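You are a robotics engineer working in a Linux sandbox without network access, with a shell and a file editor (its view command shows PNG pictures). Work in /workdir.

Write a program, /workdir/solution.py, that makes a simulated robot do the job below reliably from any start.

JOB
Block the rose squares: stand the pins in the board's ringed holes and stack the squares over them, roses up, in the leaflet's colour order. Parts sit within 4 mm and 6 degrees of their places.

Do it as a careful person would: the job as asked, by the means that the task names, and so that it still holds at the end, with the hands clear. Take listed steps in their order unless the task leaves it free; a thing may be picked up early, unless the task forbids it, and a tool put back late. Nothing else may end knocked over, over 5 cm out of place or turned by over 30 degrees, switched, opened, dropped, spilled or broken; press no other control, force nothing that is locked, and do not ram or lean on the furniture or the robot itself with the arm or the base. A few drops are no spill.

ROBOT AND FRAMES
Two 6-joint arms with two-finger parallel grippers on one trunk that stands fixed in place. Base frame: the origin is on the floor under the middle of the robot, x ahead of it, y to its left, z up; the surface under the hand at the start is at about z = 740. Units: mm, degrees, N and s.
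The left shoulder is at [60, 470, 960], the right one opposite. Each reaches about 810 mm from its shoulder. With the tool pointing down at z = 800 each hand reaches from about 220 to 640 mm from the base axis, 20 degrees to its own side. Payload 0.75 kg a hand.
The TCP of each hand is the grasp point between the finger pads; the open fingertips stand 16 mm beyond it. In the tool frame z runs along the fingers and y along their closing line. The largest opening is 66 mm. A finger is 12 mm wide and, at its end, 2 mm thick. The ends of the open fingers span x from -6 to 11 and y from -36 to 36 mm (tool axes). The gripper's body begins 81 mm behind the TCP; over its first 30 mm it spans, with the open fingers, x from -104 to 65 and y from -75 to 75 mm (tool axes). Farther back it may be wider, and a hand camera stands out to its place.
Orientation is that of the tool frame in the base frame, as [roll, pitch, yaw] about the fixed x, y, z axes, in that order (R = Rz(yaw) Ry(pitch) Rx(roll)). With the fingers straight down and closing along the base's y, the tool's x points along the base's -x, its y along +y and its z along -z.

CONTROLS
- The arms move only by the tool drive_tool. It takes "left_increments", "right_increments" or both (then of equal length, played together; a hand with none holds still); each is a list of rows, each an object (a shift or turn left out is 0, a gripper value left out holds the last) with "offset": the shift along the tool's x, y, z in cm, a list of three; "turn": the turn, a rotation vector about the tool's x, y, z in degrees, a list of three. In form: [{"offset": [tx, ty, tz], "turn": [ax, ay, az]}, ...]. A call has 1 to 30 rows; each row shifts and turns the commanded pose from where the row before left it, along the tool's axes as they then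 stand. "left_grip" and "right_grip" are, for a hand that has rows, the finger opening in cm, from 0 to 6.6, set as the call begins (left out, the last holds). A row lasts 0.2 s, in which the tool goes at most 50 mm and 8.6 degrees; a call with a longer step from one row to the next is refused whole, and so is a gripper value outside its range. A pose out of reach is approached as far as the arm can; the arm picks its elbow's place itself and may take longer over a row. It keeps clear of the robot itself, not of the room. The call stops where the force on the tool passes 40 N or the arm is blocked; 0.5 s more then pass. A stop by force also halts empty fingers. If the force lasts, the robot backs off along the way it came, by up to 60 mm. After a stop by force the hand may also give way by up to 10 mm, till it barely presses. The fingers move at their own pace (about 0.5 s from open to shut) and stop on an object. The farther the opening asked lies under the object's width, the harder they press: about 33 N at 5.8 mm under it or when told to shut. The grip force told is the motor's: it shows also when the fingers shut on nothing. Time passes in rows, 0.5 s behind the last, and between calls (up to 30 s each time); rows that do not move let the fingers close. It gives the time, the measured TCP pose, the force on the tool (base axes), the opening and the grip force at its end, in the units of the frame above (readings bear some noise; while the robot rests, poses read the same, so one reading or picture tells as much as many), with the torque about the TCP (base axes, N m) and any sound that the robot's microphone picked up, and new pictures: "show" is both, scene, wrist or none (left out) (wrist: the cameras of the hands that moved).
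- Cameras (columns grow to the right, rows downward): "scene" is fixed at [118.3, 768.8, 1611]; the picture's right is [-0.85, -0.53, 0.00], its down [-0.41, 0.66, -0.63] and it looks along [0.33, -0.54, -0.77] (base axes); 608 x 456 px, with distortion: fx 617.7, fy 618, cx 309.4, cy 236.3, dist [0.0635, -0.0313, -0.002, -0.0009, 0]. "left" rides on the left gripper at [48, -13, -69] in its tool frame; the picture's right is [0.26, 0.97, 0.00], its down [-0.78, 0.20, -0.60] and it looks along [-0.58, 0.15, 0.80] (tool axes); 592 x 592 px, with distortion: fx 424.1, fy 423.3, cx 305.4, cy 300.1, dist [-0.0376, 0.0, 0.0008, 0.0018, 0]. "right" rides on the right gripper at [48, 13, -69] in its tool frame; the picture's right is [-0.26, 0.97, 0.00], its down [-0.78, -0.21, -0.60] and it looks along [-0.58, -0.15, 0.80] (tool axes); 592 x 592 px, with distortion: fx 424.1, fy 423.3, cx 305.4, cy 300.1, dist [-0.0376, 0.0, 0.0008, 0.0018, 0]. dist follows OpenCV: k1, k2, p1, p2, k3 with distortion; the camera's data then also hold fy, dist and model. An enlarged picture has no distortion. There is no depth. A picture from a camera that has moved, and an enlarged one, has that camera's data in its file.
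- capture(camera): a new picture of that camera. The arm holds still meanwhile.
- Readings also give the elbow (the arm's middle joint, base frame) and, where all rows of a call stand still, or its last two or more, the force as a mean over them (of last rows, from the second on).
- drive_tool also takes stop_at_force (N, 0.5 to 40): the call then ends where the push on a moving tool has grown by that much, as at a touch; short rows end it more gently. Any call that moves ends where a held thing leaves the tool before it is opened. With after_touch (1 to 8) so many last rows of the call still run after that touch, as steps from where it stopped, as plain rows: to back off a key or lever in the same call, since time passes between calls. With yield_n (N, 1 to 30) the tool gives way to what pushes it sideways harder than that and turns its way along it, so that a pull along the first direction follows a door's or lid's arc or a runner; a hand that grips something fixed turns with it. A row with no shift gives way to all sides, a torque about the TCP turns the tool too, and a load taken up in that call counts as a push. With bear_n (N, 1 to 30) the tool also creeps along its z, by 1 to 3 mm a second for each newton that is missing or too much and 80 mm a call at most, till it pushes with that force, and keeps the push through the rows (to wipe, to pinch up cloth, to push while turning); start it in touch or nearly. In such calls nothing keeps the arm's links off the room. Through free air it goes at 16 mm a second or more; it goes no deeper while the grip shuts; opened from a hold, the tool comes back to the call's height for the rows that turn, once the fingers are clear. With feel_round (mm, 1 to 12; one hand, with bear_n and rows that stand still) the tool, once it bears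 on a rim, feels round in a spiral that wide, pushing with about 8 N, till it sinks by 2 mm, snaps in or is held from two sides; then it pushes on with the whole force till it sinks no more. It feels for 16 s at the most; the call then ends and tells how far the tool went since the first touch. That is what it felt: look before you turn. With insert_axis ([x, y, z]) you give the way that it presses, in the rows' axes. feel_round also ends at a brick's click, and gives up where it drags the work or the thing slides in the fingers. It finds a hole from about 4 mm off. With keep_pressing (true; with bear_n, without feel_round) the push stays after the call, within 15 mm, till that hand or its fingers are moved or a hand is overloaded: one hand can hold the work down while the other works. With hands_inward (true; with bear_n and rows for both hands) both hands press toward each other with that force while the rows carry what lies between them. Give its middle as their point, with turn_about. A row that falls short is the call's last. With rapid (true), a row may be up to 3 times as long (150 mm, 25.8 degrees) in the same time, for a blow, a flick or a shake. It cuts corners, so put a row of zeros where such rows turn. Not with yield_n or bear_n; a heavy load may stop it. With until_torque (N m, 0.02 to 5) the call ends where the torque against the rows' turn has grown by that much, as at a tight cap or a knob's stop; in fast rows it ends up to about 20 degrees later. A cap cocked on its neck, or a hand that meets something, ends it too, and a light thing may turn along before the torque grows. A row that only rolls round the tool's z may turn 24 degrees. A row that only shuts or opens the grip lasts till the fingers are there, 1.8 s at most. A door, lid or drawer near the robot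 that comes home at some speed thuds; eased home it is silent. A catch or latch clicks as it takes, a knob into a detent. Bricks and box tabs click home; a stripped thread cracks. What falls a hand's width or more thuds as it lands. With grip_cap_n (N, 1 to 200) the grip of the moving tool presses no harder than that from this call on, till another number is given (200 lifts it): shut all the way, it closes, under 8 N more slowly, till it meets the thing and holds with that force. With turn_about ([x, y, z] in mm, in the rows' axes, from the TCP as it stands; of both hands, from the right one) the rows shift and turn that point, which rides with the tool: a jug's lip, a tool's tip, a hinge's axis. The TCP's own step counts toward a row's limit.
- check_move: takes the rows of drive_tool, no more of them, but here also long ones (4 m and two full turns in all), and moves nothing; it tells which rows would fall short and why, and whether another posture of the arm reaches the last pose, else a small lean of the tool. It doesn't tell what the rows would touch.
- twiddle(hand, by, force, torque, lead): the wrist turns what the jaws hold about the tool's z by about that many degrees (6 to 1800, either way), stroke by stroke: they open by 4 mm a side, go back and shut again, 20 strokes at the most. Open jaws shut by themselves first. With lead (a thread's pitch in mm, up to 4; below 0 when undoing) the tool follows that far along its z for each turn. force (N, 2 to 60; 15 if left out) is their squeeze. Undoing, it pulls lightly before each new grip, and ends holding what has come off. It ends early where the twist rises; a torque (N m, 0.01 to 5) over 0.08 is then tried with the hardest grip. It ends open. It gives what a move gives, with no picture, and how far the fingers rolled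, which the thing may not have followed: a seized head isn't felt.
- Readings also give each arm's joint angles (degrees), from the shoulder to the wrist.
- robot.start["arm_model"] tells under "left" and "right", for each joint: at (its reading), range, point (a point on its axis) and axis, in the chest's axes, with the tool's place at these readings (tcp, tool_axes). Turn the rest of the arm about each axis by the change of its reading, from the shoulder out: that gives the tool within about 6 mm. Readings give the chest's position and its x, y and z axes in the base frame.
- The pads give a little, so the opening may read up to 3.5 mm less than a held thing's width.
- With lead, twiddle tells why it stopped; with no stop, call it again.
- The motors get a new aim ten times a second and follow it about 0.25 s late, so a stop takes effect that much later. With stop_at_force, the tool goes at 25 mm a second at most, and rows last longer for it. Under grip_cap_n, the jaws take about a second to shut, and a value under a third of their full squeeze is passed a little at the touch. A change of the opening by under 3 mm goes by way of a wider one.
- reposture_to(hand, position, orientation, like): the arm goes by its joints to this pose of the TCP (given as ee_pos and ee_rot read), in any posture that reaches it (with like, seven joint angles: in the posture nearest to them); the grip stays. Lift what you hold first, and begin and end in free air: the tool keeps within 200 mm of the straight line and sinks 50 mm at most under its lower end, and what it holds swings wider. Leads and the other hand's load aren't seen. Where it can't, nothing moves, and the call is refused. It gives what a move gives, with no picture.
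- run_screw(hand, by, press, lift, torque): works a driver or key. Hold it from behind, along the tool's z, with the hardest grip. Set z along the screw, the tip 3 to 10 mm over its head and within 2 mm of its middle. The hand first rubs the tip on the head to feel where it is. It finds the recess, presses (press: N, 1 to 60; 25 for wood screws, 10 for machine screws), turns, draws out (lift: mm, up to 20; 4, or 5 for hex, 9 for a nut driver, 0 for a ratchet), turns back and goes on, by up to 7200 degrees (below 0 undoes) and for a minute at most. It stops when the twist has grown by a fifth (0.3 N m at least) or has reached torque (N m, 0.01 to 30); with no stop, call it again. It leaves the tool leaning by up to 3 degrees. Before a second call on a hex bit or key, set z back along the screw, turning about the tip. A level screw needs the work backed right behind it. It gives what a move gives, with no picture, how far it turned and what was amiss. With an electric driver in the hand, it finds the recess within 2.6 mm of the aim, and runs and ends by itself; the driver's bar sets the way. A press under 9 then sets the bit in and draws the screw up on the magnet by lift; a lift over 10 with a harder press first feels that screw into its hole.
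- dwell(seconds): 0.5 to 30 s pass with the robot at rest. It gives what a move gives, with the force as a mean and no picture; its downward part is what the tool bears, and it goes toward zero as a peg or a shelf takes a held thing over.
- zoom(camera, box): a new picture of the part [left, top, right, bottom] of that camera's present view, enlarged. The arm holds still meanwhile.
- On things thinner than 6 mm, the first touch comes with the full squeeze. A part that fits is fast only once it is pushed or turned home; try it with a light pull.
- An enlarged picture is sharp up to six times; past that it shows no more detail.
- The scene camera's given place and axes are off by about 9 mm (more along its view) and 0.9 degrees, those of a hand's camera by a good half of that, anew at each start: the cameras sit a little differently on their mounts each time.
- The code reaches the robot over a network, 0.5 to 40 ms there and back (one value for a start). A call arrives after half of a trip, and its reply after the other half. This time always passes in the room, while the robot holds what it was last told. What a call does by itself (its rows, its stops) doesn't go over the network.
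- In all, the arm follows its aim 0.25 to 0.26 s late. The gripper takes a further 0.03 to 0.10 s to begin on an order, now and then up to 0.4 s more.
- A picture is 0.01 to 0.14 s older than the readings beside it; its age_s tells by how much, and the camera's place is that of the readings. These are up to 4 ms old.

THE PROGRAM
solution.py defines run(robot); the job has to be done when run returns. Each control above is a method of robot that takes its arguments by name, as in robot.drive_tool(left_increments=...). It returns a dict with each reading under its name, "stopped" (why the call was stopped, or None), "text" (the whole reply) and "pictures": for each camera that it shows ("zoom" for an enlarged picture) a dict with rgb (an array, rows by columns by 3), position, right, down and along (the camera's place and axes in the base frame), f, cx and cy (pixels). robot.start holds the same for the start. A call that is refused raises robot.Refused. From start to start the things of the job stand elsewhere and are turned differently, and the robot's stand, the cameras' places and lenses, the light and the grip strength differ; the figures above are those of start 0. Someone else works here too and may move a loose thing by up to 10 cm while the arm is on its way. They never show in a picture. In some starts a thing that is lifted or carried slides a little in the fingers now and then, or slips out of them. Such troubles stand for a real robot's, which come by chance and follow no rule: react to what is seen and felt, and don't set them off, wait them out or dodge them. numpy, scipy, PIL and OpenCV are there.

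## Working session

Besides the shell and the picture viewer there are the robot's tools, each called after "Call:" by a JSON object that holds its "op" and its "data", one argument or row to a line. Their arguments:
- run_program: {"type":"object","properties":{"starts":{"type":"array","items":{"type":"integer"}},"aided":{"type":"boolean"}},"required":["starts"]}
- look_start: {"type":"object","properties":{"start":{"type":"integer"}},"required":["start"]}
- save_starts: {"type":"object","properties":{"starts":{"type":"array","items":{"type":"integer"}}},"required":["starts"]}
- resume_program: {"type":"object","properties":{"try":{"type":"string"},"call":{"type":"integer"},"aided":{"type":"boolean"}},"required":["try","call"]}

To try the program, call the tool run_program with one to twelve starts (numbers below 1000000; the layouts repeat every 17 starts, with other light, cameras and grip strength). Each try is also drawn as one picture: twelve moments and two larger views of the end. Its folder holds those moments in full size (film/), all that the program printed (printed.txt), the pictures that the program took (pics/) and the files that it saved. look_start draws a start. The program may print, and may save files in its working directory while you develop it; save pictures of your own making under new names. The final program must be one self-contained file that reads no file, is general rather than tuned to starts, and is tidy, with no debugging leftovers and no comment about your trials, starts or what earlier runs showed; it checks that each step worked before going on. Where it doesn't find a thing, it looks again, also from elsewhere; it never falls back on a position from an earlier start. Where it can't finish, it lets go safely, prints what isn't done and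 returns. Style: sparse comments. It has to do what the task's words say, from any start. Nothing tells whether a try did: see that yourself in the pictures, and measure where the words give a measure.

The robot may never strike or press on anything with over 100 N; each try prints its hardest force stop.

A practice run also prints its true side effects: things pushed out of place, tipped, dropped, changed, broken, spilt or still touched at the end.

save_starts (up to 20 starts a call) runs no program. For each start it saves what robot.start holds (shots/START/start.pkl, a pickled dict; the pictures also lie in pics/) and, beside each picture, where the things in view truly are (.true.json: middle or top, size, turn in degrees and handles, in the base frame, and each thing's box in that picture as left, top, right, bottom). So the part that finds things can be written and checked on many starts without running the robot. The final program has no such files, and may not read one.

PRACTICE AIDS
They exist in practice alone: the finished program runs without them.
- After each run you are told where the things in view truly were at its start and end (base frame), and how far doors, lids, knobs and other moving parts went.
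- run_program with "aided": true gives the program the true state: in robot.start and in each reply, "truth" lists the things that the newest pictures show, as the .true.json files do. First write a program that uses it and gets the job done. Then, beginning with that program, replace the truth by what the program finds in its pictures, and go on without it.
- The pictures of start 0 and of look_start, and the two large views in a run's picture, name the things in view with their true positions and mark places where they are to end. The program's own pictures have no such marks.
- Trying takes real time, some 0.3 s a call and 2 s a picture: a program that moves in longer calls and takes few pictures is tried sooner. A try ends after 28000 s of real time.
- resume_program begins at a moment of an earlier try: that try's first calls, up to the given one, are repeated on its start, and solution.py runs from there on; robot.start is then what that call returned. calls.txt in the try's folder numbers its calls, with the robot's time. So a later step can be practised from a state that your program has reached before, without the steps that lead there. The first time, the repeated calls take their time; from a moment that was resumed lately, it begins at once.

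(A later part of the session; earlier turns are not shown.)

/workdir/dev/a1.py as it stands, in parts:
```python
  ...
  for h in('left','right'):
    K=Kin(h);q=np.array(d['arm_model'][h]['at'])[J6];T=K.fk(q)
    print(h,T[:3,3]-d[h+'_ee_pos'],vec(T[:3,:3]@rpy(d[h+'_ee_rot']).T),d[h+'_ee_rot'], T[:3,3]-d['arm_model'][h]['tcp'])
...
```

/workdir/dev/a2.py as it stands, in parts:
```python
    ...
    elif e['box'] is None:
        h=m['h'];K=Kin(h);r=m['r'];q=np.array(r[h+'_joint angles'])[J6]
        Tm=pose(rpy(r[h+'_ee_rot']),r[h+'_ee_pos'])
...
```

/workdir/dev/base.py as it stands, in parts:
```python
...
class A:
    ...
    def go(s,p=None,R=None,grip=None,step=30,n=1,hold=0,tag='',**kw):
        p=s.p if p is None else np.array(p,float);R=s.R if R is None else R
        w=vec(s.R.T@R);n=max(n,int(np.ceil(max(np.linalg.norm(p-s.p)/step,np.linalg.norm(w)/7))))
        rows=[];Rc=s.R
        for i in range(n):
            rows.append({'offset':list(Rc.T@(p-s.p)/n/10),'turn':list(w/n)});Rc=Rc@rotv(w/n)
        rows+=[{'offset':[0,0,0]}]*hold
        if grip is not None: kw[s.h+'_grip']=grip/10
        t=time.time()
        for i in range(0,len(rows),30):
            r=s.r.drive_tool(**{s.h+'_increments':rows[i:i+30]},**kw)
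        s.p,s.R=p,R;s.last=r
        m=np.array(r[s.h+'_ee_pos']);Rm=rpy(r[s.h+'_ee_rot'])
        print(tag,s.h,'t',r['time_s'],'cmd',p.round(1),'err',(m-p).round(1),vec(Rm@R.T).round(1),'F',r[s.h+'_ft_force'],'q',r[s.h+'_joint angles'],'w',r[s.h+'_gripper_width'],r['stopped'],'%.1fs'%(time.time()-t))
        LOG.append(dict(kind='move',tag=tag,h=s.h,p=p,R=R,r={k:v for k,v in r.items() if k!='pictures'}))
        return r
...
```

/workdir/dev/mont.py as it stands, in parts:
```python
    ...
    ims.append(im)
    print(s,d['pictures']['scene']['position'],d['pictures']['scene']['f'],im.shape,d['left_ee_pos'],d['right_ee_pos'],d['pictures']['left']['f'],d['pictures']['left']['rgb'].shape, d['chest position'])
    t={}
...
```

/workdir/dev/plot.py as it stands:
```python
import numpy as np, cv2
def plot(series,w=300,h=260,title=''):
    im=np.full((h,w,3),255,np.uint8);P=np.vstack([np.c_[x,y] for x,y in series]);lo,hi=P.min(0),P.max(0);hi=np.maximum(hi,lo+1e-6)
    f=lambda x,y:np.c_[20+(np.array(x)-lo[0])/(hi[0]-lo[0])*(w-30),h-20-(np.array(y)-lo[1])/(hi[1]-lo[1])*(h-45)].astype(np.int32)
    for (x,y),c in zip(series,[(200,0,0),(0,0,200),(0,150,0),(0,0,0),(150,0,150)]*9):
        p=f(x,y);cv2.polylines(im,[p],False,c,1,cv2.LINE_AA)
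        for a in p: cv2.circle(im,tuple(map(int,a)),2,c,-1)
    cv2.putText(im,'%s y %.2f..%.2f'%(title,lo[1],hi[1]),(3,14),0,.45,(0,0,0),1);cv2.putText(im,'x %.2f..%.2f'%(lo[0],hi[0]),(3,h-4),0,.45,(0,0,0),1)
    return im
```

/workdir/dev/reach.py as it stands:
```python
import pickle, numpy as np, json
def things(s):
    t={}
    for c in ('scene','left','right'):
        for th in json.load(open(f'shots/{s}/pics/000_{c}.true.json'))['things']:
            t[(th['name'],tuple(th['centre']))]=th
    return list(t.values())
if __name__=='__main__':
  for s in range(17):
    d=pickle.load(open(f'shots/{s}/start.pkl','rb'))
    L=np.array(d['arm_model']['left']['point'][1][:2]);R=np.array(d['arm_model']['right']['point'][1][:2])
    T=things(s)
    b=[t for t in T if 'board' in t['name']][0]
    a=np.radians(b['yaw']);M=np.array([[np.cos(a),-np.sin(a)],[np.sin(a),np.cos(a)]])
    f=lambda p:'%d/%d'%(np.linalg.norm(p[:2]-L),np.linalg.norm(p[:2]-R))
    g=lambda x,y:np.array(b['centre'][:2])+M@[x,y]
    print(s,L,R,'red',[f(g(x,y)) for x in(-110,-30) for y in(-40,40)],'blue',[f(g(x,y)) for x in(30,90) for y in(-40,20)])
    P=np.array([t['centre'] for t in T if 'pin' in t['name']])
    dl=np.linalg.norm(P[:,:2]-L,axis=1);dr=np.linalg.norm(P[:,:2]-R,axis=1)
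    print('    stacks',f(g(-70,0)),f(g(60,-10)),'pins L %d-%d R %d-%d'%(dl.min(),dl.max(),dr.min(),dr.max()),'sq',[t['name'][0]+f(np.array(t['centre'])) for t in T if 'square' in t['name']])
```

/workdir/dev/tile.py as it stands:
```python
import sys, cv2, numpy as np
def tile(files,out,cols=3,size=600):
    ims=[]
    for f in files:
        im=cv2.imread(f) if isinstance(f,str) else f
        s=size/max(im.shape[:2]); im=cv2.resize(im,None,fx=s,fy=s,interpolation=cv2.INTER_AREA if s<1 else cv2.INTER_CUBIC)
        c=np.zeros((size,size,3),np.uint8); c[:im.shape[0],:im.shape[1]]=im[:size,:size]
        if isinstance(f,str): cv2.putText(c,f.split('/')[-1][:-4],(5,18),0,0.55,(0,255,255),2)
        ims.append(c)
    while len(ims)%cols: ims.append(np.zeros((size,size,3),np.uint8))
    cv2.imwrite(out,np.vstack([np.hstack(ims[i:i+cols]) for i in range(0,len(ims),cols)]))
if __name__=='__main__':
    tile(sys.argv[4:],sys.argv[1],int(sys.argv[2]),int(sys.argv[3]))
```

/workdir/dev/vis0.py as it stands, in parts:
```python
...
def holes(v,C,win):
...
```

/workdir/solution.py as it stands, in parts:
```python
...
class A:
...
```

Call:
{"op": "run_program", "data": {
  "starts": [4]
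}}

```text
start 4: the program ran to its end; ended at 168 s after 149 calls; force stops 0; side effects: none; picture: runs/007_start4/film.png
truly, at the start (base frame, mm): blocking board middle [582.0, 178.0, 752.0], turned -84.0 degrees; blocking pin middle [356.0, 182.0, 789.0], turned -83.0 degrees; blocking pin middle [392.0, 187.0, 789.0], turned -83.0 degrees; blocking pin middle [362.0, 142.0, 789.0], turned -83.0 degrees; blocking pin middle [397.0, 147.0, 789.0], turned -83.0 degrees; large rose square middle [494.0, 411.0, 747.0], turned -86.0 degrees; large rose square middle [605.0, -42.0, 747.0], turned -80.0 degrees; large rose square middle [634.0, 394.0, 747.0], turned -107.0 degrees; large rose square middle [405.0, -37.0, 747.0], turned -98.0 degrees; blocking pin middle [367.0, 103.0, 789.0], turned -83.0 degrees; blocking pin middle [402.0, 107.0, 789.0], turned -83.0 degrees; blocking pin middle [372.0, 63.0, 789.0], turned -83.0 degrees; blocking pin middle [407.0, 68.0, 789.0], turned -83.0 degrees; small rose square middle [457.0, -197.0, 747.0], turned -129.0 degrees; small rose square middle [366.0, 452.0, 747.0], turned 177.0 degrees; small rose square middle [678.0, -234.0, 747.0], turned 73.0 degrees
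truly, at the end (base frame, mm): blocking board middle [582.0, 178.0, 752.0], turned -84.0 degrees; blocking pin middle [356.0, 182.0, 789.0], turned -83.0 degrees; blocking pin middle [392.0, 187.0, 789.0], turned -83.0 degrees; blocking pin middle [362.0, 142.0, 789.0], turned -83.0 degrees; blocking pin middle [397.0, 147.0, 789.0], turned -83.0 degrees; large rose square middle [494.0, 411.0, 747.0], turned -86.0 degrees; large rose square middle [605.0, -42.0, 747.0], turned -80.0 degrees; large rose square middle [634.0, 394.0, 747.0], turned -107.0 degrees; large rose square middle [405.0, -37.0, 747.0], turned -98.0 degrees; blocking pin middle [367.0, 103.0, 789.0], turned -83.0 degrees; blocking pin middle [402.0, 107.0, 789.0], turned -83.0 degrees; blocking pin middle [372.0, 63.0, 789.0], turned -83.0 degrees; blocking pin middle [407.0, 68.0, 789.0], turned -83.0 degrees; small rose square middle [457.0, -197.0, 747.0], turned -129.0 degrees; small rose square middle [366.0, 452.0, 747.0], turned 177.0 degrees; small rose square middle [678.0, -234.0, 747.0], turned 73.0 degrees
```

```bash
cd /workdir; d=$(ls -d runs/*start4 | tail -1); python3 - <<E
import pickle,sys; sys.path.insert(0,'dev')
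from plot import *
o=pickle.load(open('$d/hy.pkl','rb'))
rows=[]
for t in('zero','tiny','waist','pitch','ab','ab2'):
    c=np.array([e[1] for e in o if e[0]==t]);m=np.array([e[2] for e in o if e[0]==t]);x=np.arange(len(c))
    rows.append(np.hstack([plot([(x,(m-c)[:,j])] if t[0]!='a' else [(x[k::2],(m-c)[k::2,j]) for k in(0,1)],h=170,title='%s j%d'%(t,j)) for j in range(6)]))
cv2.imwrite('dev/t.png',np.vstack(rows))
E
```

```text
(no output)
```

View /workdir/dev/t.png

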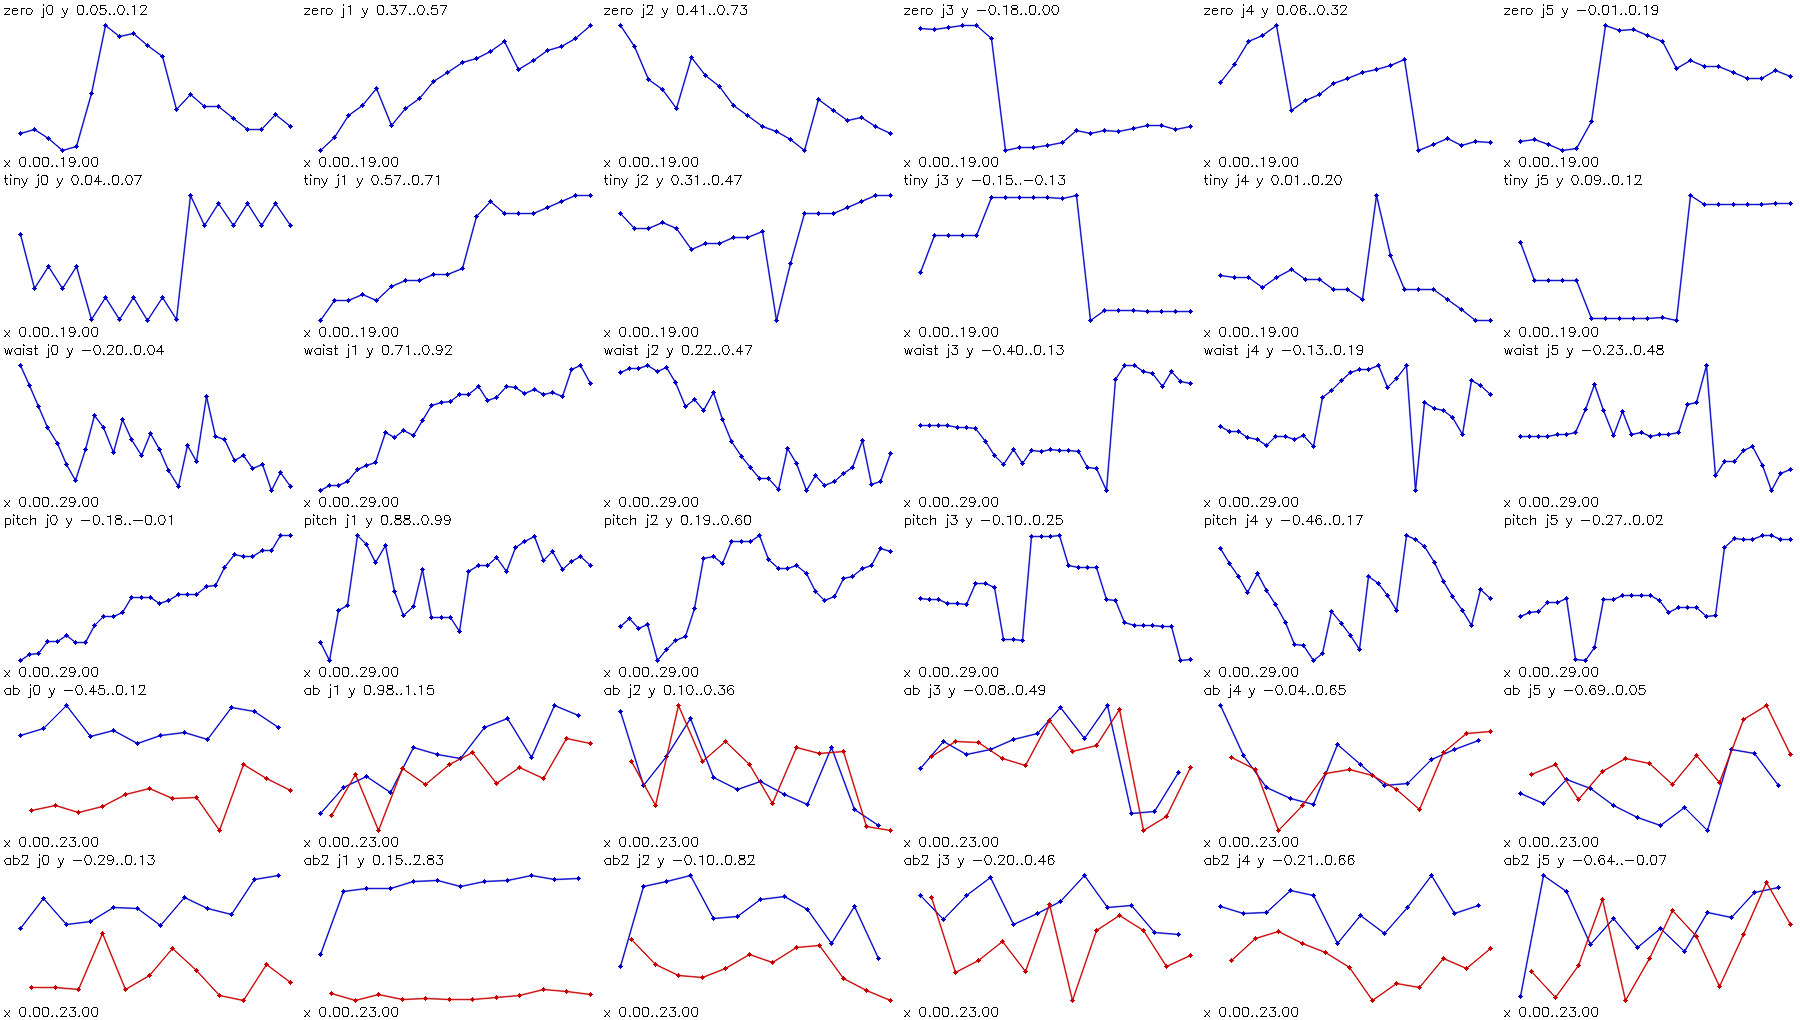

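```bash
cd /workdir
mkdir -p src; cat > src/a_geom.py <<'E'
"""Stand the pins in the blocking board and stack the rose squares over them."""
import itertools

import cv2
import numpy as np
from scipy.optimize import least_squares
from scipy.spatial.transform import Rotation

UP = np.array([0.0, 0.0, 1.0])
TABLE = 740.0


# ---------------------------------------------------------------- geometry

def norm(v, axis=None):
    return np.linalg.norm(v, axis=axis)


def turn(vector):
    return cv2.Rodrigues(np.radians(np.asarray(vector, float)))[0]


def turn_of(R):
    return Rotation.from_matrix(R[:3, :3]).as_rotvec(degrees=True)


def pose(R=np.eye(3), p=(0, 0, 0)):
    T = np.eye(4)
    T[:3, :3], T[:3, 3] = R, p
    return T


def flat_pose(x, y, z, yaw):
    return pose(turn([0, 0, yaw]), [x, y, z])


def nudge(six):
    return pose(turn(six[3:6]), six[:3])


def inverse(T):
    return pose(T[:3, :3].T, -T[:3, :3].T @ T[:3, 3])


def carry(T, points):
    return np.asarray(points, float) @ T[:3, :3].T + T[:3, 3]


def shifted(T, by):
    return pose(T[:3, :3], T[:3, 3] + by)


def bearing(v):
    return np.degrees(np.arctan2(v[1], v[0]))


def yaw_of(T):
    return bearing(T[:2, 0])


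def lean_of(axis):
    return np.degrees(np.arccos(np.clip(axis[2] / norm(axis), -1, 1)))


def wrap(angle, period=360.0):
    return (angle + period / 2) % period - period / 2


def levelled(T):
    return flat_pose(*T[:3, 3], yaw_of(T))


def blend(A, B, share):
    R = turn(share * turn_of(B[:3, :3] @ A[:3, :3].T)) @ A[:3, :3]
    return pose(R, A[:3, 3] + share * (B[:3, 3] - A[:3, 3]))


def hand_axes(heading, tilt):
    """Fingers down, then swung by tilt towards the heading; the closing line stays level."""
    return turn([0, 0, heading]) @ turn([0, -tilt, 0]) @ np.diag([-1.0, 1.0, -1.0])


class Trouble(Exception):
    pass


E
cat > src/b_cam.py <<'E'
# ---------------------------------------------------------------- pictures

class View:
    """A picture with its lens and the best known pose of its camera."""

    def __init__(self, picture):
        self.rgb = np.ascontiguousarray(picture["rgb"])
        axes = np.array([picture["right"], picture["down"], picture["along"]], float).T
        u, _, vt = np.linalg.svd(axes)
        self.told = self.pose = pose(u @ vt, picture["position"])
        self.K = np.array([[picture["f"], 0, picture["cx"]],
                           [0, picture.get("fy", picture["f"]), picture["cy"]], [0, 0, 1.0]])
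        self.dist = np.array(picture.get("dist", np.zeros(5)), float)

    def project(self, local):
        z = np.maximum(local[..., 2], 1e-3)
        x, y = local[..., 0] / z, local[..., 1] / z
        k1, k2, p1, p2, k3 = self.dist
        r = np.minimum(x * x + y * y, 1.5)
        gain = 1 + r * (k1 + r * (k2 + r * k3))
        u = x * gain + 2 * p1 * x * y + p2 * (r + 2 * x * x)
        v = y * gain + p1 * (r + 2 * y * y) + 2 * p2 * x * y
        return np.stack([self.K[0, 0] * u + self.K[0, 2], self.K[1, 1] * v + self.K[1, 2]], -1)

    def pixels(self, points):
        return self.project(carry(inverse(self.pose), points))

    def rays(self, pixels):
        flat = cv2.undistortPoints(np.asarray(pixels, float).reshape(-1, 1, 2), self.K, self.dist)
        return np.c_[flat.reshape(-1, 2), np.ones(len(flat))] @ self.pose[:3, :3].T

    def at_height(self, pixels, z):
        rays, eye = self.rays(pixels), self.pose[:3, 3]
        return eye + rays * ((z - eye[2]) / np.minimum(rays[:, 2], -1e-3))[:, None]

    def inside(self, pixels, margin=0):
        size = np.array(self.rgb.shape[1::-1]) - 1
        return np.all((pixels >= margin) & (pixels <= size - margin), -1)

    def plan(self, frame, half_x, half_y, scale, image=None):
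        """The picture laid flat on the xy plane of a frame, at scale pixels a millimetre."""
        xs = np.arange(-half_x * scale, half_x * scale + 1) / scale
        ys = np.arange(-half_y * scale, half_y * scale + 1) / scale
        T = inverse(self.pose) @ frame
        local = xs[None, :, None] * T[:3, 0] + ys[:, None, None] * T[:3, 1] + T[:3, 3]
        return sample(self.rgb if image is None else image, self.project(local))

    def locate(self, points, pixels, guess):
        """The pose of a thing whose points lie at these pixels."""
        T = inverse(self.pose) @ guess
        r, t = cv2.solvePnPRefineLM(np.ascontiguousarray(points), np.ascontiguousarray(pixels), self.K,
                                    self.dist, cv2.Rodrigues(T[:3, :3])[0], T[:3, 3:].copy())
        return self.pose @ pose(cv2.Rodrigues(r)[0], t.ravel())


def sample(image, pixels):
    pixels = np.clip(pixels, -1e4, 1e4).astype(np.float32)
    return cv2.remap(image, pixels[..., 0], pixels[..., 1], cv2.INTER_LINEAR, borderValue=0)


E
cat > src/c_board.py <<'E'
# ---------------------------------------------------------------- the board

BOARD_TOP = TABLE + 25
HOLES = np.array([[x, y, 0.0] for x in range(-110, 111, 20) for y in range(-60, 61, 20)])
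RINGS = {"large": np.array([[x, y, 0.0] for x in (-110, -30) for y in (-40, 40)]),
         "small": np.array([[x, y, 0.0] for x in (30, 90) for y in (-40, 20)])}
CHAMFER = 0.7


def ring_blobs(view, frame, half_x, half_y):
    scale = 1.5
    r, g, b = cv2.split(cv2.GaussianBlur(view.plan(frame, half_x, half_y, scale).astype(np.float32), (0, 0), 0.7) + 6)
    wood = [cv2.medianBlur(np.clip(100 * a, 0, 255).astype(np.uint8), 41) / 100 for a in (g / r, b / r)]
    found = {}
    for size, mask in (("large", g / r < 0.74 * wood[0]), ("small", b / r > 2.0 * wood[1] + 0.05)):
        mask &= (r > 16) & (wood[1] < 0.72) & (wood[0] > 0.55)
        count, _, stats, middles = cv2.connectedComponentsWithStats(mask.astype(np.uint8))
        found[size] = np.array([[*(middles[i] / scale - [half_x, half_y]), 0] for i in range(1, count)
                                if 9 < min(stats[i, 2:4]) / scale and max(stats[i, 2:4]) / scale < 25
                                and stats[i, 4] > 50 * scale ** 2]).reshape(-1, 3)
    return found


def ring_matches(blobs):
    """Pairings of blobs with the board's rings, the fullest first."""
    seen = np.vstack([blobs[size] for size in RINGS])
    model = np.vstack(list(RINGS.values()))
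    alike = np.repeat([0, 1], 4)[:, None] == np.repeat([0, 1], [len(blobs[size]) for size in RINGS])
    pairs, found = np.argwhere(alike), {}
    for (a, i), (b, j) in itertools.combinations(pairs, 2):
        span = norm(model[b] - model[a])
        if a == b or abs(norm(seen[j] - seen[i]) - span) > 4 + 0.12 * span:
            continue
        R = turn([0, 0, bearing(seen[j] - seen[i]) - bearing(model[b] - model[a])])
        T = pose(R, (seen[i] + seen[j] - R @ (model[a] + model[b])) / 2)
        gap = np.where(alike, norm(carry(T, model)[:, None] - seen, 2), 99)
        near = np.flatnonzero(gap.min(1) < 14)
        if len(near) >= 3:
            key = tuple(zip(near, gap.argmin(1)[near]))
            found[key] = (len(near) - gap.min(1)[near].mean() / 20, T, model[near], seen[gap.argmin(1)[near]])
    return [match[1:] for match in sorted(found.values(), key=lambda match: -match[0])]


def hole_pixels(view, board, window):
    scale = 3
    plan = view.plan(board, 130, 80, scale).astype(np.float32)
    grey = np.log(plan[..., 0] + plan[..., 1] + 8)
    radius = np.hypot(*np.mgrid[-15:16, -15:16]) / scale
    core, rim = (radius < 2.6).astype(np.float32), ((radius > 3.2) & (radius < 4.4)).astype(np.float32)
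    darkness = cv2.filter2D(grey, -1, rim / rim.sum() - core / core.sum())
    angles, radii = np.arange(16) * np.pi / 8, np.arange(1.2, 4.6, 0.1)
    spokes = np.c_[np.cos(angles), np.sin(angles)]
    w, points, places = int(window * scale), [], []
    for hole in HOLES:
        j, i = ((hole[:2] + [130, 80]) * scale).astype(int)
        patch = darkness[i - w:i + w + 1, j - w:j + w + 1]
        di, dj = np.unravel_index(patch.argmax(), patch.shape)
        if patch[di, dj] < 0.17 or min(di, dj) == 0 or max(di, dj) == 2 * w:
            continue
        middle = np.array([j + dj - w, i + di - w])
        profile = sample(grey, middle + scale * spokes[:, None] * radii[None, :, None])
        around = profile[:, -6:].mean(1)
        red, _, blue = plan[middle[1] - 14:middle[1] + 15, middle[0] - 14:middle[0] + 15].mean((0, 1))
        if np.ptp(around) > 0.45 or blue > 0.75 * red:
            continue
        rise = np.maximum(np.diff(np.exp(profile - around[:, None]), axis=1), 0) ** 3
        edge = rise @ (radii[:-1] + 0.05) / (rise.sum(1) + 1e-12)
        points.append(hole - CHAMFER * UP)
        places.append([*(middle / scale - [130, 80] + spokes.T @ edge / 8), 0])
    return np.array(points), view.pixels(carry(board, np.reshape(places, (-1, 3))))


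def track_board(view, board, windows=(6, 2.5, 1.5)):
    """Fit the grid of holes from a guess good to a few millimetres: (pose, points, pixels) or None."""
    for window in windows:
        points, pixels = hole_pixels(view, board, window)
        for _ in range(3):
            if len(points) < 10 or np.linalg.svd(points - points.mean(0))[1][1] < 30:
                return None
            board = view.locate(points, pixels, board)
            error = norm(view.pixels(carry(board, points)) - pixels, 1)
            good = error < max(2.5 * np.median(error), 0.5)
            points, pixels = points[good], pixels[good]
    millimetres = np.median(error) * norm(board[:3, 3] - view.pose[:3, 3]) / view.K[0, 0]
    return (board, points, pixels) if millimetres < 0.45 and lean_of(board[:3, 2]) < 10 else None


def find_board(view, around, half_x=230, half_y=230):
    frame = pose(p=[*around[:2], BOARD_TOP])
    for T, model, seen in ring_matches(ring_blobs(view, frame, half_x, half_y))[:3]:
        board = frame @ T
        if len(model) > 3:
            board = view.locate(model, view.pixels(carry(frame, seen)), board)
        found = track_board(view, board)
        if found and len(found[1]) >= 16:
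            return found
    return None


E
cat > dev/build.py <<'E'
import glob,sys
parts=sorted(glob.glob('/workdir/src/*.py'))
def text(): return ''.join(open(p).read() for p in parts)
if __name__=='__main__':
    t=text()
    for e in sys.argv[1:]: t+='\n\n'+open(e).read()
    open('/workdir/solution.py','w').write(t.rstrip()+'\n')
    open('/workdir/dev/S.py','w').write(text())
    compile(t,'solution.py','exec')
E
cat > dev/t_board.py <<'E'
import pickle,sys,time; sys.path.insert(0,'dev')
from S import *
from reach import things
np.set_printoptions(precision=1,suppress=True,linewidth=200)
for s in range(17):
    d=pickle.load(open(f'shots/{s}/start.pkl','rb'));b=[t for t in things(s) if 'board' in t['name']][0];o=''
    for c in('scene','left','right'):
        v=View(d['pictures'][c]);t=time.time();r=find_board(v,[560,100],300,400)
        o+=' | %s %s'%(c[0],None if r is None else '%d %s %.1f'%(len(r[1]),r[0][:3,3]-[*b['centre'][:2],765],wrap(yaw_of(r[0])-b['yaw'])))
    print(s,o,'%.2fs'%(time.time()-t))
E
python3 dev/build.py; python3 dev/t_board.py
```

```text
0  | s None | l 78 [18.2  3.6 -5.2] -2.0 | r None 0.11s
1  | s None | l 34 [ 5.  -2.4  8.6] -0.8 | r None 0.11s
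2  | s None | l 62 [  0.3  20.4 -17.1] -0.9 | r None 0.11s
3  | s 32 [-69.2  56.8   1.5] -90.1 | l 82 [ 6.5  1.5 11.6] 0.8 | r None 0.11s
4  | s None | l 67 [-4.8  6.9  8.6] 4.7 | r None 0.11s
5  | s None | l 70 [17.1 21.8 13.4] 1.4 | r None 0.11s
6  | s None | l 78 [-6.6 -8.5 -3. ] 0.4 | r None 0.11s
7  | s None | l 61 [-17.8  -5.   -4.3] -3.7 | r None 0.11s
8  | s None | l 58 [-19.   -3.8  -0.7] -2.1 | r None 0.15s
9  | s None | l 80 [13.7 -9.  17.4] -3.2 | r None 0.11s
10  | s None | l 36 [-71.5  82.8   1. ] -91.6 | r None 0.11s
11  | s None | l 47 [-12.   -3.6   2.6] 0.9 | r None 0.11s
12  | s None | l 61 [ 7.7  5.6 10.9] 1.1 | r None 0.12s
13  | s None | l 52 [ 1.4  1.6 -0.2] -2.7 | r None 0.12s
14  | s None | l 49 [11.1 12.3  2.5] -1.2 | r None 0.13s
15  | s None | l 36 [-74.8  50.6  -2.9] -90.5 | r None 0.12s
16  | s None | l 75 [-12.7  -4.5  -8.3] 1.7 | r None 0.12s
```

```bash
cd /workdir; python3 - <<'E'
import re
p='src/c_board.py';t=open(p).read()
t=t.replace('''def find_board(view, around, half_x=230, half_y=230):
    frame = pose(p=[*around[:2], BOARD_TOP])
    for T, model, seen in ring_matches(ring_blobs(view, frame, half_x, half_y))[:3]:
        board = frame @ T
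        if len(model) > 3:
            board = view.locate(model, view.pixels(carry(frame, seen)), board)
        found = track_board(view, board)
        if found and len(found[1]) >= 16:
            return found
    return None
''','''def ring_votes(view, board, points):
    """Among the holes seen: how many bear the ring that they should, and how many are amiss."""
    angles = np.arange(12) * np.pi / 6
    circle = np.c_[np.cos(angles), np.sin(angles), 0 * angles]
    points = points * [1, 1, 0]
    ring, wood = (np.median(sample(view.rgb, view.pixels(carry(board, points[:, None] + r * circle))), 1) + 6.0
                  for r in (6.3, 10))
    ratio = (ring / ring[:, :1]) / (wood / wood[:, :1])
    seen = np.c_[ratio[:, 1] < 0.76, ratio[:, 2] > 1.8]
    due = np.array([norm(points[:, None] - rings, 2).min(1) < 1 for rings in RINGS.values()]).T
    return (seen & due).sum(), (seen != due).sum()


def find_board(view, around, half_x=230, half_y=230):
    frame = pose(p=[*around[:2], BOARD_TOP])
    for T, model, seen in ring_matches(ring_blobs(view, frame, half_x, half_y))[:5]:
        board = frame @ T
        if len(model) > 3:
            board = view.locate(model, view.pixels(carry(frame, seen)), board)
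        found = track_board(view, board)
        if found and len(found[1]) >= 16:
            right, amiss = ring_votes(view, *found[:2])
            if right >= 3 and not amiss or right >= 5 and amiss == 1:
                return found
    return None
''')
open(p,'w').write(t)
E
cat > src/f_arm.py <<'E'
# ---------------------------------------------------------------- the arms

LINKS = np.array([[0, 0, 0], [60, 0, 300], [0, 0, 200], [0, 0, 99.7], [0, 0, 104.7], [0, 0, 95.0]])
SIX = [0, 1, 3, 4, 5, 6]
# Degrees by which each joint's command has to lead it: at rest, and further either way to move it.
REST_LEAD = np.array([0.0, -1.5, -0.3, 0.0, -0.1, 0.0])
DRAG = np.array([0.14, 1.22, 0.22, 0.1, 0.15, 0.12])


class Arm:
    """One arm. Poses are true ones: the readings corrected by the calibrated joint offsets."""

    def __init__(self, robot, side):
        self.robot, self.side = robot, side
        start = robot.start
        model = start["arm_model"][side]
        self.shoulder = np.add(start["chest position"], model["point"][1])
        spin = [0, 0, np.sign(model["axis"][0][2])]
        self.axes = np.array([spin, [0, 1, 0], [0, 1, 0], spin, [0, 1, 0], spin])
        self.limits = np.array(model["range"])[SIX]
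        self.offsets = np.zeros(6)
        self.take(start)
        self.told_mount = inverse(self.read) @ View(start["pictures"][side]).told
        self.mount = self.told_mount
        self.command = None
        self.lead = REST_LEAD.copy()

    def chain(self, q):
        R, p, axes, points = np.eye(3), self.shoulder, [], []
        for axis, link, angle in zip(self.axes, LINKS, q):
            axes.append(R @ axis)
            points.append(p)
            R = R @ turn(axis * angle)
            p = p + R @ link
        return pose(R, p), np.array(axes), np.array(points)

    def forward(self, q):
        return self.chain(q)[0]

    def posture(self, T):
        """Joint angles for a pose, with the elbow up and the forearm rolled least; None if out of reach."""
        upper, fore = norm(LINKS[1]), LINKS[2, 2] + LINKS[3, 2]
        wrist = T[:3, 3] - LINKS[4:, 2].sum() * T[:3, 2] - self.shoulder
        span, sign = norm(wrist), self.axes[0, 2]
        if not 120 < span < upper + fore:
            return None
        crook = np.degrees(np.arctan2(LINKS[1, 0], LINKS[1, 2]))
        rise = np.degrees(np.arccos((upper ** 2 + span ** 2 - fore ** 2) / (2 * upper * span)))
        bend = 180 - np.degrees(np.arccos((upper ** 2 + fore ** 2 - span ** 2) / (2 * upper * fore)))
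        slope = lean_of(wrist) - rise
        frame = turn([0, 0, bearing(wrist)]) @ turn([0, slope + bend, 0])
        z = frame.T @ T[:3, 2]
        roll = wrap(bearing(z), 180) if norm(z[:2]) > 1e-6 else 0.0
        frame = frame @ turn([0, 0, roll])
        z = frame.T @ T[:3, 2]
        pitch = bearing([z[2], z[0]])
        twist = bearing((frame @ turn([0, pitch, 0])).T @ T[:3, 0])
        return np.array([sign * bearing(wrist), slope - crook, bend + crook, sign * roll, pitch, sign * twist])

    def solve(self, T, q, about=(0, 0, 0), loose=False):
        """Joint angles near q that bring a point of the tool, and its axes, to those of T.

        If loose, the turn about the vertical is left to the arm, which keeps its forearm unrolled.
        """
        q, goal = np.array(q, float), carry(T, about)
        for _ in range(30):
            F, axes, points = self.chain(q)
            point, wanted = carry(F, about), T[:3, :3]
            if loose:
                M = F[:3, :3] @ wanted.T
                wanted = turn([0, 0, bearing([M[0, 0] + M[1, 1], M[1, 0] - M[0, 1]])]) @ wanted
            J = np.vstack([np.radians(np.cross(axes, point - points).T), 3 * axes.T])
            error = np.r_[goal - point, 3 * turn_of(wanted @ F[:3, :3].T)]
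            if loose:
                J[5], error[5] = np.eye(6)[3], -q[3]
            step = np.linalg.solve(J.T @ J + 0.02 * np.eye(6), J.T @ error)
            q += step / max(1, abs(step).max() / 12)
            if abs(step).max() < 0.003:
                break
        return q

    def take(self, reply):
        self.reply = reply
        self.read = pose(Rotation.from_euler("xyz", reply[self.side + "_ee_rot"], degrees=True).as_matrix(),
                         reply[self.side + "_ee_pos"])
        self.q_read = self.solve(self.read, np.array(reply[self.side + "_joint angles"])[SIX])
        self.width = reply[self.side + "_gripper_width"]

    @property
    def q(self):
        return self.q_read + self.offsets

    @property
    def tool(self):
        return self.forward(self.q)

    def look(self, box=None):
        if box is None:
            view = View(self.robot.capture(camera=self.side)["pictures"][self.side])
        else:
            view = View(self.robot.zoom(camera=self.side, box=[int(b) for b in box])["pictures"]["zoom"])
        view.q_read = self.q_read = self.solve(view.told @ inverse(self.told_mount), self.q_read)
        view.tool = self.tool
        view.pose = view.tool @ self.mount
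        return view

    def swing(self, q):
        """Go by the joints, through free air. This also makes the commanded pose known."""
        aim = q - self.offsets + self.lead
        T = self.forward(aim)
        angles = Rotation.from_matrix(T[:3, :3]).as_euler("xyz", degrees=True)
        self.take(self.robot.reposture_to(hand=self.side, position=T[:3, 3].tolist(), orientation=angles.tolist(),
                                          like=np.insert(aim, 2, 0).tolist()))
        self.command = aim

    def drive(self, aims, grip=None, **options):
        """Play a list of commanded joint angles; tells whether they ran to the end."""
        rows, T = [], self.forward(self.command)
        for aim in aims:
            begin, end = T, self.forward(aim)
            step = inverse(begin) @ end
            parts = int(max(norm(step[:3, 3]) / 48, norm(turn_of(step)) / 8.2)) + 1
            for i in range(parts):
                step = inverse(T) @ blend(begin, end, (i + 1) / parts)
                rows.append({"offset": (step[:3, 3] / 10).tolist(), "turn": turn_of(step).tolist()})
                T = T @ step
        if grip is not None:
            options[self.side + "_grip"] = grip / 10
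        for first in range(0, len(rows), 30):
            self.take(self.robot.drive_tool(**{self.side + "_increments": rows[first:first + 30]}, **options))
            if self.reply["stopped"]:
                self.command = self.q_read + self.lead
                return False
        self.command = aims[-1]
        return True

    def follow(self, postures, relax=True, **options):
        """Pass through postures, leading each joint by its friction, then let the leads go."""
        aims, last, side = [], self.q, np.zeros(6)
        for q in postures:
            moving = abs(q - last) > 0.03
            side, last = np.where(moving, np.sign(q - last), side), np.where(moving, q, last)
            aims.append(q - self.offsets + self.lead + side * DRAG)
        aims.append(aims[-1])
        if relax:
            aims.append(postures[-1] - self.offsets + self.lead)
        return self.drive(aims, **options)

    def line(self, T, step=25.0, start=None, **how):
        q = self.q if start is None else start
        begin = self.forward(q)
        end = self.forward(self.solve(T, q, **how)) if how.get("loose") else T
        count = int(max(norm(end[:3, 3] - begin[:3, 3]) / step, norm(turn_of(inverse(begin) @ end)) / 6)) + 1
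        postures = []
        for i in range(count):
            q = self.solve(blend(begin, end, (i + 1) / count), q)
            postures.append(q)
        return postures

    def move(self, T, step=25.0, about=(0, 0, 0), loose=False, **options):
        return self.follow(self.line(T, step, about=about, loose=loose), **options)

    def grip(self, opening, **options):
        return self.drive([self.command] * 4, grip=opening, **options)

    def calibrate(self, sightings, board):
        """Fit the joint offsets, the camera's mount and the board's pose to sightings of its holes."""
        spread = np.r_[0.3, 1, 1, 3, 3, 3, 6, 6, 6, 0.6, 0.6, 0.6, 50, 50, 2, 10]

        def unpack(x):
            return x[:6], self.told_mount @ nudge(x[6:12]), flat_pose(*(board[:3, 3] + x[12:15]), yaw_of(board) + x[15])

        def misfit(x):
            offsets, mount, place = unpack(x)
            parts = [0.3 * x / spread]
            for view, points, pixels in sightings:
                local = carry(inverse(self.forward(view.q_read + offsets) @ mount) @ place, points)
                parts.append(((view.project(local) - pixels) * local[:, 2:] / view.K[0, 0]).ravel() * 3 / len(points) ** 0.5)
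            return np.concatenate(parts)

        board = pose(board[:3, :3], [*board[:2, 3], BOARD_TOP])
        fit = least_squares(misfit, np.zeros(16), x_scale=spread, max_nfev=30)
        self.offsets, self.mount, board = unpack(fit.x)
        return board, norm(fit.fun[16:]) / 3 / len(sightings) ** 0.5


E
cat > dev/x_common.py <<'E'
import pickle
np.set_printoptions(precision=2,suppress=True,linewidth=200)
LOG=[]
def keep(tag,view,**kw):
    LOG.append(dict(tag=tag,rgb=view.rgb,K=view.K,dist=view.dist,pose=view.pose,told=view.told,tool=getattr(view,'tool',None),q_read=getattr(view,'q_read',None),**kw));return view
def save(): pickle.dump(LOG,open('log.pkl','wb'))
def truth(reply,name): return [t for t in reply.get('truth',[]) if name in t['name']]
def hover(arm,p,tilt,dh=0): return pose(hand_axes(bearing(np.array(p)-arm.shoulder)+dh,tilt),p)
def need_tilt(arm,p,span=575):
    for t in range(0,70):
        T=hover(arm,p,t)
        if norm(T[:3,3]-199.7*T[:3,2]-arm.shoulder)<span: return t
    return 70
def calib(arm,c):
    u=np.array([*c[:2],0])-arm.shoulder*[1,1,0];u/=norm(u);w=np.cross(UP,u);S=[];B=None
    for a,b,z,dt,dh in((-90,0,960,0,0),(-70,40,890,5,35),(-70,-30,890,5,-35),(-50,30,880,28,0),(-20,-30,880,12,0),(-110,0,900,0,0)):
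        p=np.array([*c[:2],z])+a*u+b*w
        arm.swing(arm.posture(hover(arm,p,need_tilt(arm,p)+dt,dh)))
        v=arm.look();r=find_board(v,c)
        if r: S.append((v,r[1],r[2]));B=r[0]
        print('calib',r and len(r[1]))
    B,e=arm.calibrate(S,B)
    print('offsets',arm.offsets,'mount',(inverse(arm.told_mount)@arm.mount)[:3,3],turn_of(inverse(arm.told_mount)@arm.mount),'rms',e,'board',B[:3,3],yaw_of(B))
    return B
def settle(arm,T,tol=.8,n=6,about=(0,0,0),loose=False,tag='',**kw):
    o=''
    for i in range(n):
        arm.move(T,about=about,loose=loose,**kw);e=carry(arm.tool,about)-carry(T,about);o+=' %s'%e.round(1)
        if norm(e[:2])<tol and abs(e[2])<2*tol: break
    print(tag,'settle',o,arm.reply['stopped'])
def scene_zoom(robot,p,half):
    v=View(robot.start['pictures']['scene']);u=v.pixels(np.array(p,float));h=half*v.K[0,0]/norm(p-v.pose[:3,3])
    return View(robot.zoom(camera='scene',box=[int(x) for x in np.clip([u[0]-h,u[1]-h,u[0]+h,u[1]+h],0,[607,455,607,455])])['pictures']['zoom'])
E
cat > dev/x1.py <<'E'
def run(robot):
    L,R=Arm(robot,'left'),Arm(robot,'right')
    b=truth(robot.start,'board')[0];Bt=flat_pose(*b['centre'][:2],765,b['yaw'])
    R.swing(R.posture(hover(R,[330,-330,1000],0)))
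    B=calib(L,b['centre']);W=B@inverse(Bt)
    v=View(robot.start['pictures']['scene']);p=np.array([430,200,900.]);d=p-v.pose[:3,3];d/=norm(d)
    z=-UP+d*(d@UP);z/=norm(z)
    for x in(d,np.cross(d,z)):
        if x@(L.shoulder-p)<0: x=-x
        T=pose(np.c_[x,np.cross(z,x),z],p);L.swing(L.posture(T));L.grip(36)
        keep('shape',scene_zoom(robot,p-60*z,135),tool2=L.tool)
    pins=sorted([carry(W,t['centre']) for t in truth(robot.start,'pin')],key=lambda p:norm(p-L.shoulder))
    p=np.array([400,-10,900.]);R.swing(R.posture(hover(R,p,30)))
    for pin,hole,tilt,depth in((pins[0],RINGS['small'][3],45,24),(pins[1],RINGS['large'][0],15,10)):
        p=np.r_[pin[:2],831-depth];T=hover(L,p,tilt)
        L.swing(L.posture(shifted(T,[0,0,80])));L.grip(24);keep('above',L.look())
        settle(L,shifted(T,[0,0,depth+22]),loose=True,tag='pre');keep('pre',L.look())
        settle(L,T,loose=True,step=12,tag='at');keep('at',L.look());print(L.q)
        L.grip(0);print('width',L.width,L.reply['left_gripper_force'],L.tool[:3,3]-p);keep('shut',L.look())
        tip=carry(inverse(L.tool),[*pin[:2],746]);tip[1]=0;print('tip',tip)
        L.move(shifted(L.tool,[0,0,100]),step=15,loose=True,about=tip);keep('lifted',L.look())
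        h=carry(B,hole)
        def at(dz):
            T=pose(hand_axes(bearing(h-L.shoulder),tilt));T[:3,3]=h+[0,0,dz]-T[:3,:3]@tip;return T
        L.move(at(80),loose=True,about=tip)
        settle(L,at(6),about=tip,loose=True,tag='hover');print(L.q)
        v=keep('hover',L.look(),tip=tip,hole=h);r=track_board(v,B);print('board',r and (len(r[1]),carry(r[0],hole)-h))
        u=v.pixels(h);keep('hoverz',L.look([u[0]-70,max(0,u[1]-50),u[0]+70,max(0,u[1]-50)+140]),tip=tip,hole=h)
        vr=R.look();r=find_board(vr,b['centre']);u=vr.pixels(carry(r[0] if r else B,hole+[0,0,25]));box=[u[0]-70,u[1]-70,u[0]+70,u[1]+70]
        keep('obs',R.look(box))
        L.move(at(-12),step=4,about=tip,loose=True,relax=False);print('down',carry(L.tool,tip)-h,L.reply['left_ft_force'],L.reply['stopped'])
        keep('in',L.look());keep('obs',R.look(box))
        if carry(L.tool,tip)[2]>h[2]-5:
            L.drive([L.command]*3,bear_n=8,feel_round=4,insert_axis=(L.tool[:3,:3].T@-UP).tolist());print(L.reply['text'][-500:],carry(L.tool,tip)-h)
            keep('obs',R.look(box))
        L.grip(24);L.move(shifted(L.tool,[0,0,70]),step=15);r=robot.capture(camera='scene');print([t for t in truth(r,'pin') if t['centre'][0]>450],carry(Bt,hole))
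    print(truth(robot.capture(camera='right'),'leaflet'),truth(robot.capture(camera='left'),'leaflet'),truth(robot.capture(camera='scene'),'block'))
    save()
E
python3 dev/build.py dev/x_common.py dev/x1.py; python3 dev/t_board.py | cut -c1-60 | awk 'NR==4||NR==11||NR==16'
```

```text
3  | s None | l 82 [ 6.5  1.5 11.6] 0.8 | r None 0.12s
10  | s None | l 36 [-71.5  82.8   1. ] -91.6 | r None 0.15s
15  | s None | l 36 [-74.8  50.6  -2.9] -90.5 | r None 0.14s
```

Call:
{"op": "run_program", "data": {
  "starts": [2],
  "aided": true
}}

```text
start 2: the program ran to its end; ended at 108 s after 96 calls; force stops 0; side effects: none; picture: runs/008_start2/film.png
truly, at the start (base frame, mm): blocking board middle [528.0, 113.0, 752.0], turned -88.0 degrees; blocking pin middle [362.0, 176.0, 789.0], turned -88.0 degrees; blocking pin middle [398.0, 177.0, 789.0], turned -88.0 degrees; blocking pin middle [364.0, 136.0, 789.0], turned -88.0 degrees; blocking pin middle [400.0, 137.0, 789.0], turned -88.0 degrees; large rose square middle [336.0, 302.0, 747.0], turned -105.0 degrees; large rose square middle [519.0, -113.0, 747.0], turned -70.0 degrees; large rose square middle [504.0, 350.0, 747.0], turned -89.0 degrees; large rose square middle [332.0, -147.0, 747.0], turned 38.0 degrees; blocking pin middle [365.0, 96.0, 789.0], turned -88.0 degrees; blocking pin middle [401.0, 97.0, 789.0], turned -88.0 degrees; blocking pin middle [367.0, 56.0, 789.0], turned -88.0 degrees; blocking pin middle [403.0, 57.0, 789.0], turned -88.0 degrees; small rose square middle [400.0, -299.0, 747.0], turned -82.0 degrees; small rose square middle [374.0, 440.0, 747.0], turned -137.0 degrees; small rose square middle [526.0, -273.0, 747.0], turned -55.0 degrees
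truly, at the end (base frame, mm): blocking board middle [528.0, 113.0, 752.0], turned -88.0 degrees; blocking pin middle [543.0, -36.0, 760.0], turned 54.0 degrees; blocking pin middle [400.0, 178.0, 789.0], turned -88.0 degrees; blocking pin middle [364.0, 135.0, 789.0], turned -88.0 degrees; blocking pin middle [400.0, 136.0, 789.0], turned -88.0 degrees; large rose square middle [336.0, 302.0, 747.0], turned -105.0 degrees; large rose square middle [519.0, -113.0, 747.0], turned -70.0 degrees; large rose square middle [504.0, 350.0, 747.0], turned -89.0 degrees; large rose square middle [332.0, -147.0, 747.0], turned 38.0 degrees; blocking pin middle [366.0, 95.0, 789.0], turned -88.0 degrees; blocking pin middle [402.0, 96.0, 789.0], turned -88.0 degrees; blocking pin middle [367.0, 55.0, 789.0], turned -88.0 degrees; blocking pin middle [403.0, 56.0, 789.0], turned -88.0 degrees; small rose square middle [400.0, -299.0, 747.0], turned -82.0 degrees; small rose square middle [374.0, 440.0, 747.0], turned -137.0 degrees; small rose square middle [526.0, -273.0, 747.0], turned -55.0 degrees
er_force: 0.1
right_joint angles: [53.5, 28.3, 0.0, 84.8, 0.3, 36.3, -0.3]
right_elbow: [176.1, -314.0, 1196.1]
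left joints allow a turn about the tool's z of: [180.0, -170.0]
the left tool went since the first touch: [-4.9, -0.5, -5.6]
chest position: [-0.1, -0.0, 959.9]
chest axes: [[1.0, 0.0, 0.0002], [0.0, 1.0, 0.0], [-0.0002, 0.0, 1.0]] [ 1.88 -4.83 -3.2 ]
[{'name': 'blocking pin', 'centre': [543.0, -36.0, 760.0], 'size': [5.0, 5.0, 85.0], 'yaw': 54.0, 'tilt': 110, 'foot_top_z': [743.0, 778.0]}] [551.13  23.75 765.  ]
pre settle  [1.2 0.5 3.8] [ 0.8 -0.8  2.6] [ 0.4 -0.5  1.9] [-0.1  0.2  0.6] None
at settle  [ 1.2 -0.9  2.6] [ 1.  -0.7  1.8] [ 0.7 -0.6  1.7] [ 0.7 -0.5  1.6] [ 1.1 -0.7  1.6] [ 0.5 -0.3  1.3] None
[ 39.82  22.75 108.67  -0.12  33.4    0.28]
width 0.0 22.6 [ 0.35 -0.55  1.5 ]
tip [20.48  0.   73.66]
hover settle  [ 0.8 -1.1  1.4] [ 0.2 -1.2  0.8] [ 0.9 -0.1  0.7] [ 0.1  1.4 -0. ] [-0.4 -0.2 -0.1] None
[29.55 27.35 94.49 -0.08 43.09  0.02]
board (43, array([ 1.24, -0.17, -1.01]))
down [  1.23  -0.45 -11.12] [2.0, -2.1, 5.7] None
[{'name': 'blocking pin', 'centre': [543.0, -36.0, 760.0], 'size': [5.0, 5.0, 85.0], 'yaw': 54.0, 'tilt': 110, 'foot_top_z': [743.0, 778.0]}] [484.19 221.54 765.  ]
[] [] [{'name': 'blocking board', 'centre': [528.0, 113.0, 752.0], 'size': [260.0, 160.0, 25.0], 'yaw': -88.0, 'tilt': 0, 'foot_top_z': [740.0, 765.0]}, {'name': 'blocking pin', 'centre': [543.0, -36.0, 760.0], 'size': [5.0, 5.0, 85.0], 'yaw': 54.0, 'tilt': 110, 'foot_top_z': [743.0, 778.0]}, {'name': 'blocking pin', 'centre': [400.0, 178.0, 789.0], 'size': [5.0, 5.0, 85.0], 'yaw': -88.0, 'tilt': 1, 'foot_top_z': [746.0, 831.0]}, {'name': 'blocking pin', 'centre': [364.0, 135.0, 789.0], 'size': [5.0, 5.0, 85.0], 'yaw': -88.0, 'tilt': 2, 'foot_top_z': [746.0, 831.0]}, {'name': 'blocking pin', 'centre': [400.0, 136.0, 789.0], 'size': [5.0, 5.0, 85.0], 'yaw': -88.0, 'tilt': 2,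 'foot_top_z': [746.0, 831.0]}, {'name': 'blocking pin', 'centre': [366.0, 95.0, 789.0], 'size': [5.0, 5.0, 85.0], 'yaw': -88.0, 'tilt': 2, 'foot_top_z': [746.0, 831.0]}, {'name': 'blocking pin', 'centre': [402.0, 96.0, 789.0], 'size': [5.0, 5.0, 85.0], 'yaw': -88.0, 'tilt': 2, 'foot_top_z': [746.0, 831.0]}, {'name': 'blocking pin', 'centre': [367.0, 55.0, 789.0], 'size': [5.0, 5.0, 85.0], 'yaw': -88.0, 'tilt': 2, 'foot_top_z': [746.0, 831.0]}, {'name': 'blocking pin', 'centre': [403.0, 56.0, 789.0], 'size': [5.0, 5.0, 85.0], 'yaw': -88.0, 'tilt': 2, 'foot_top_z': [746.0, 831.0]}]
```

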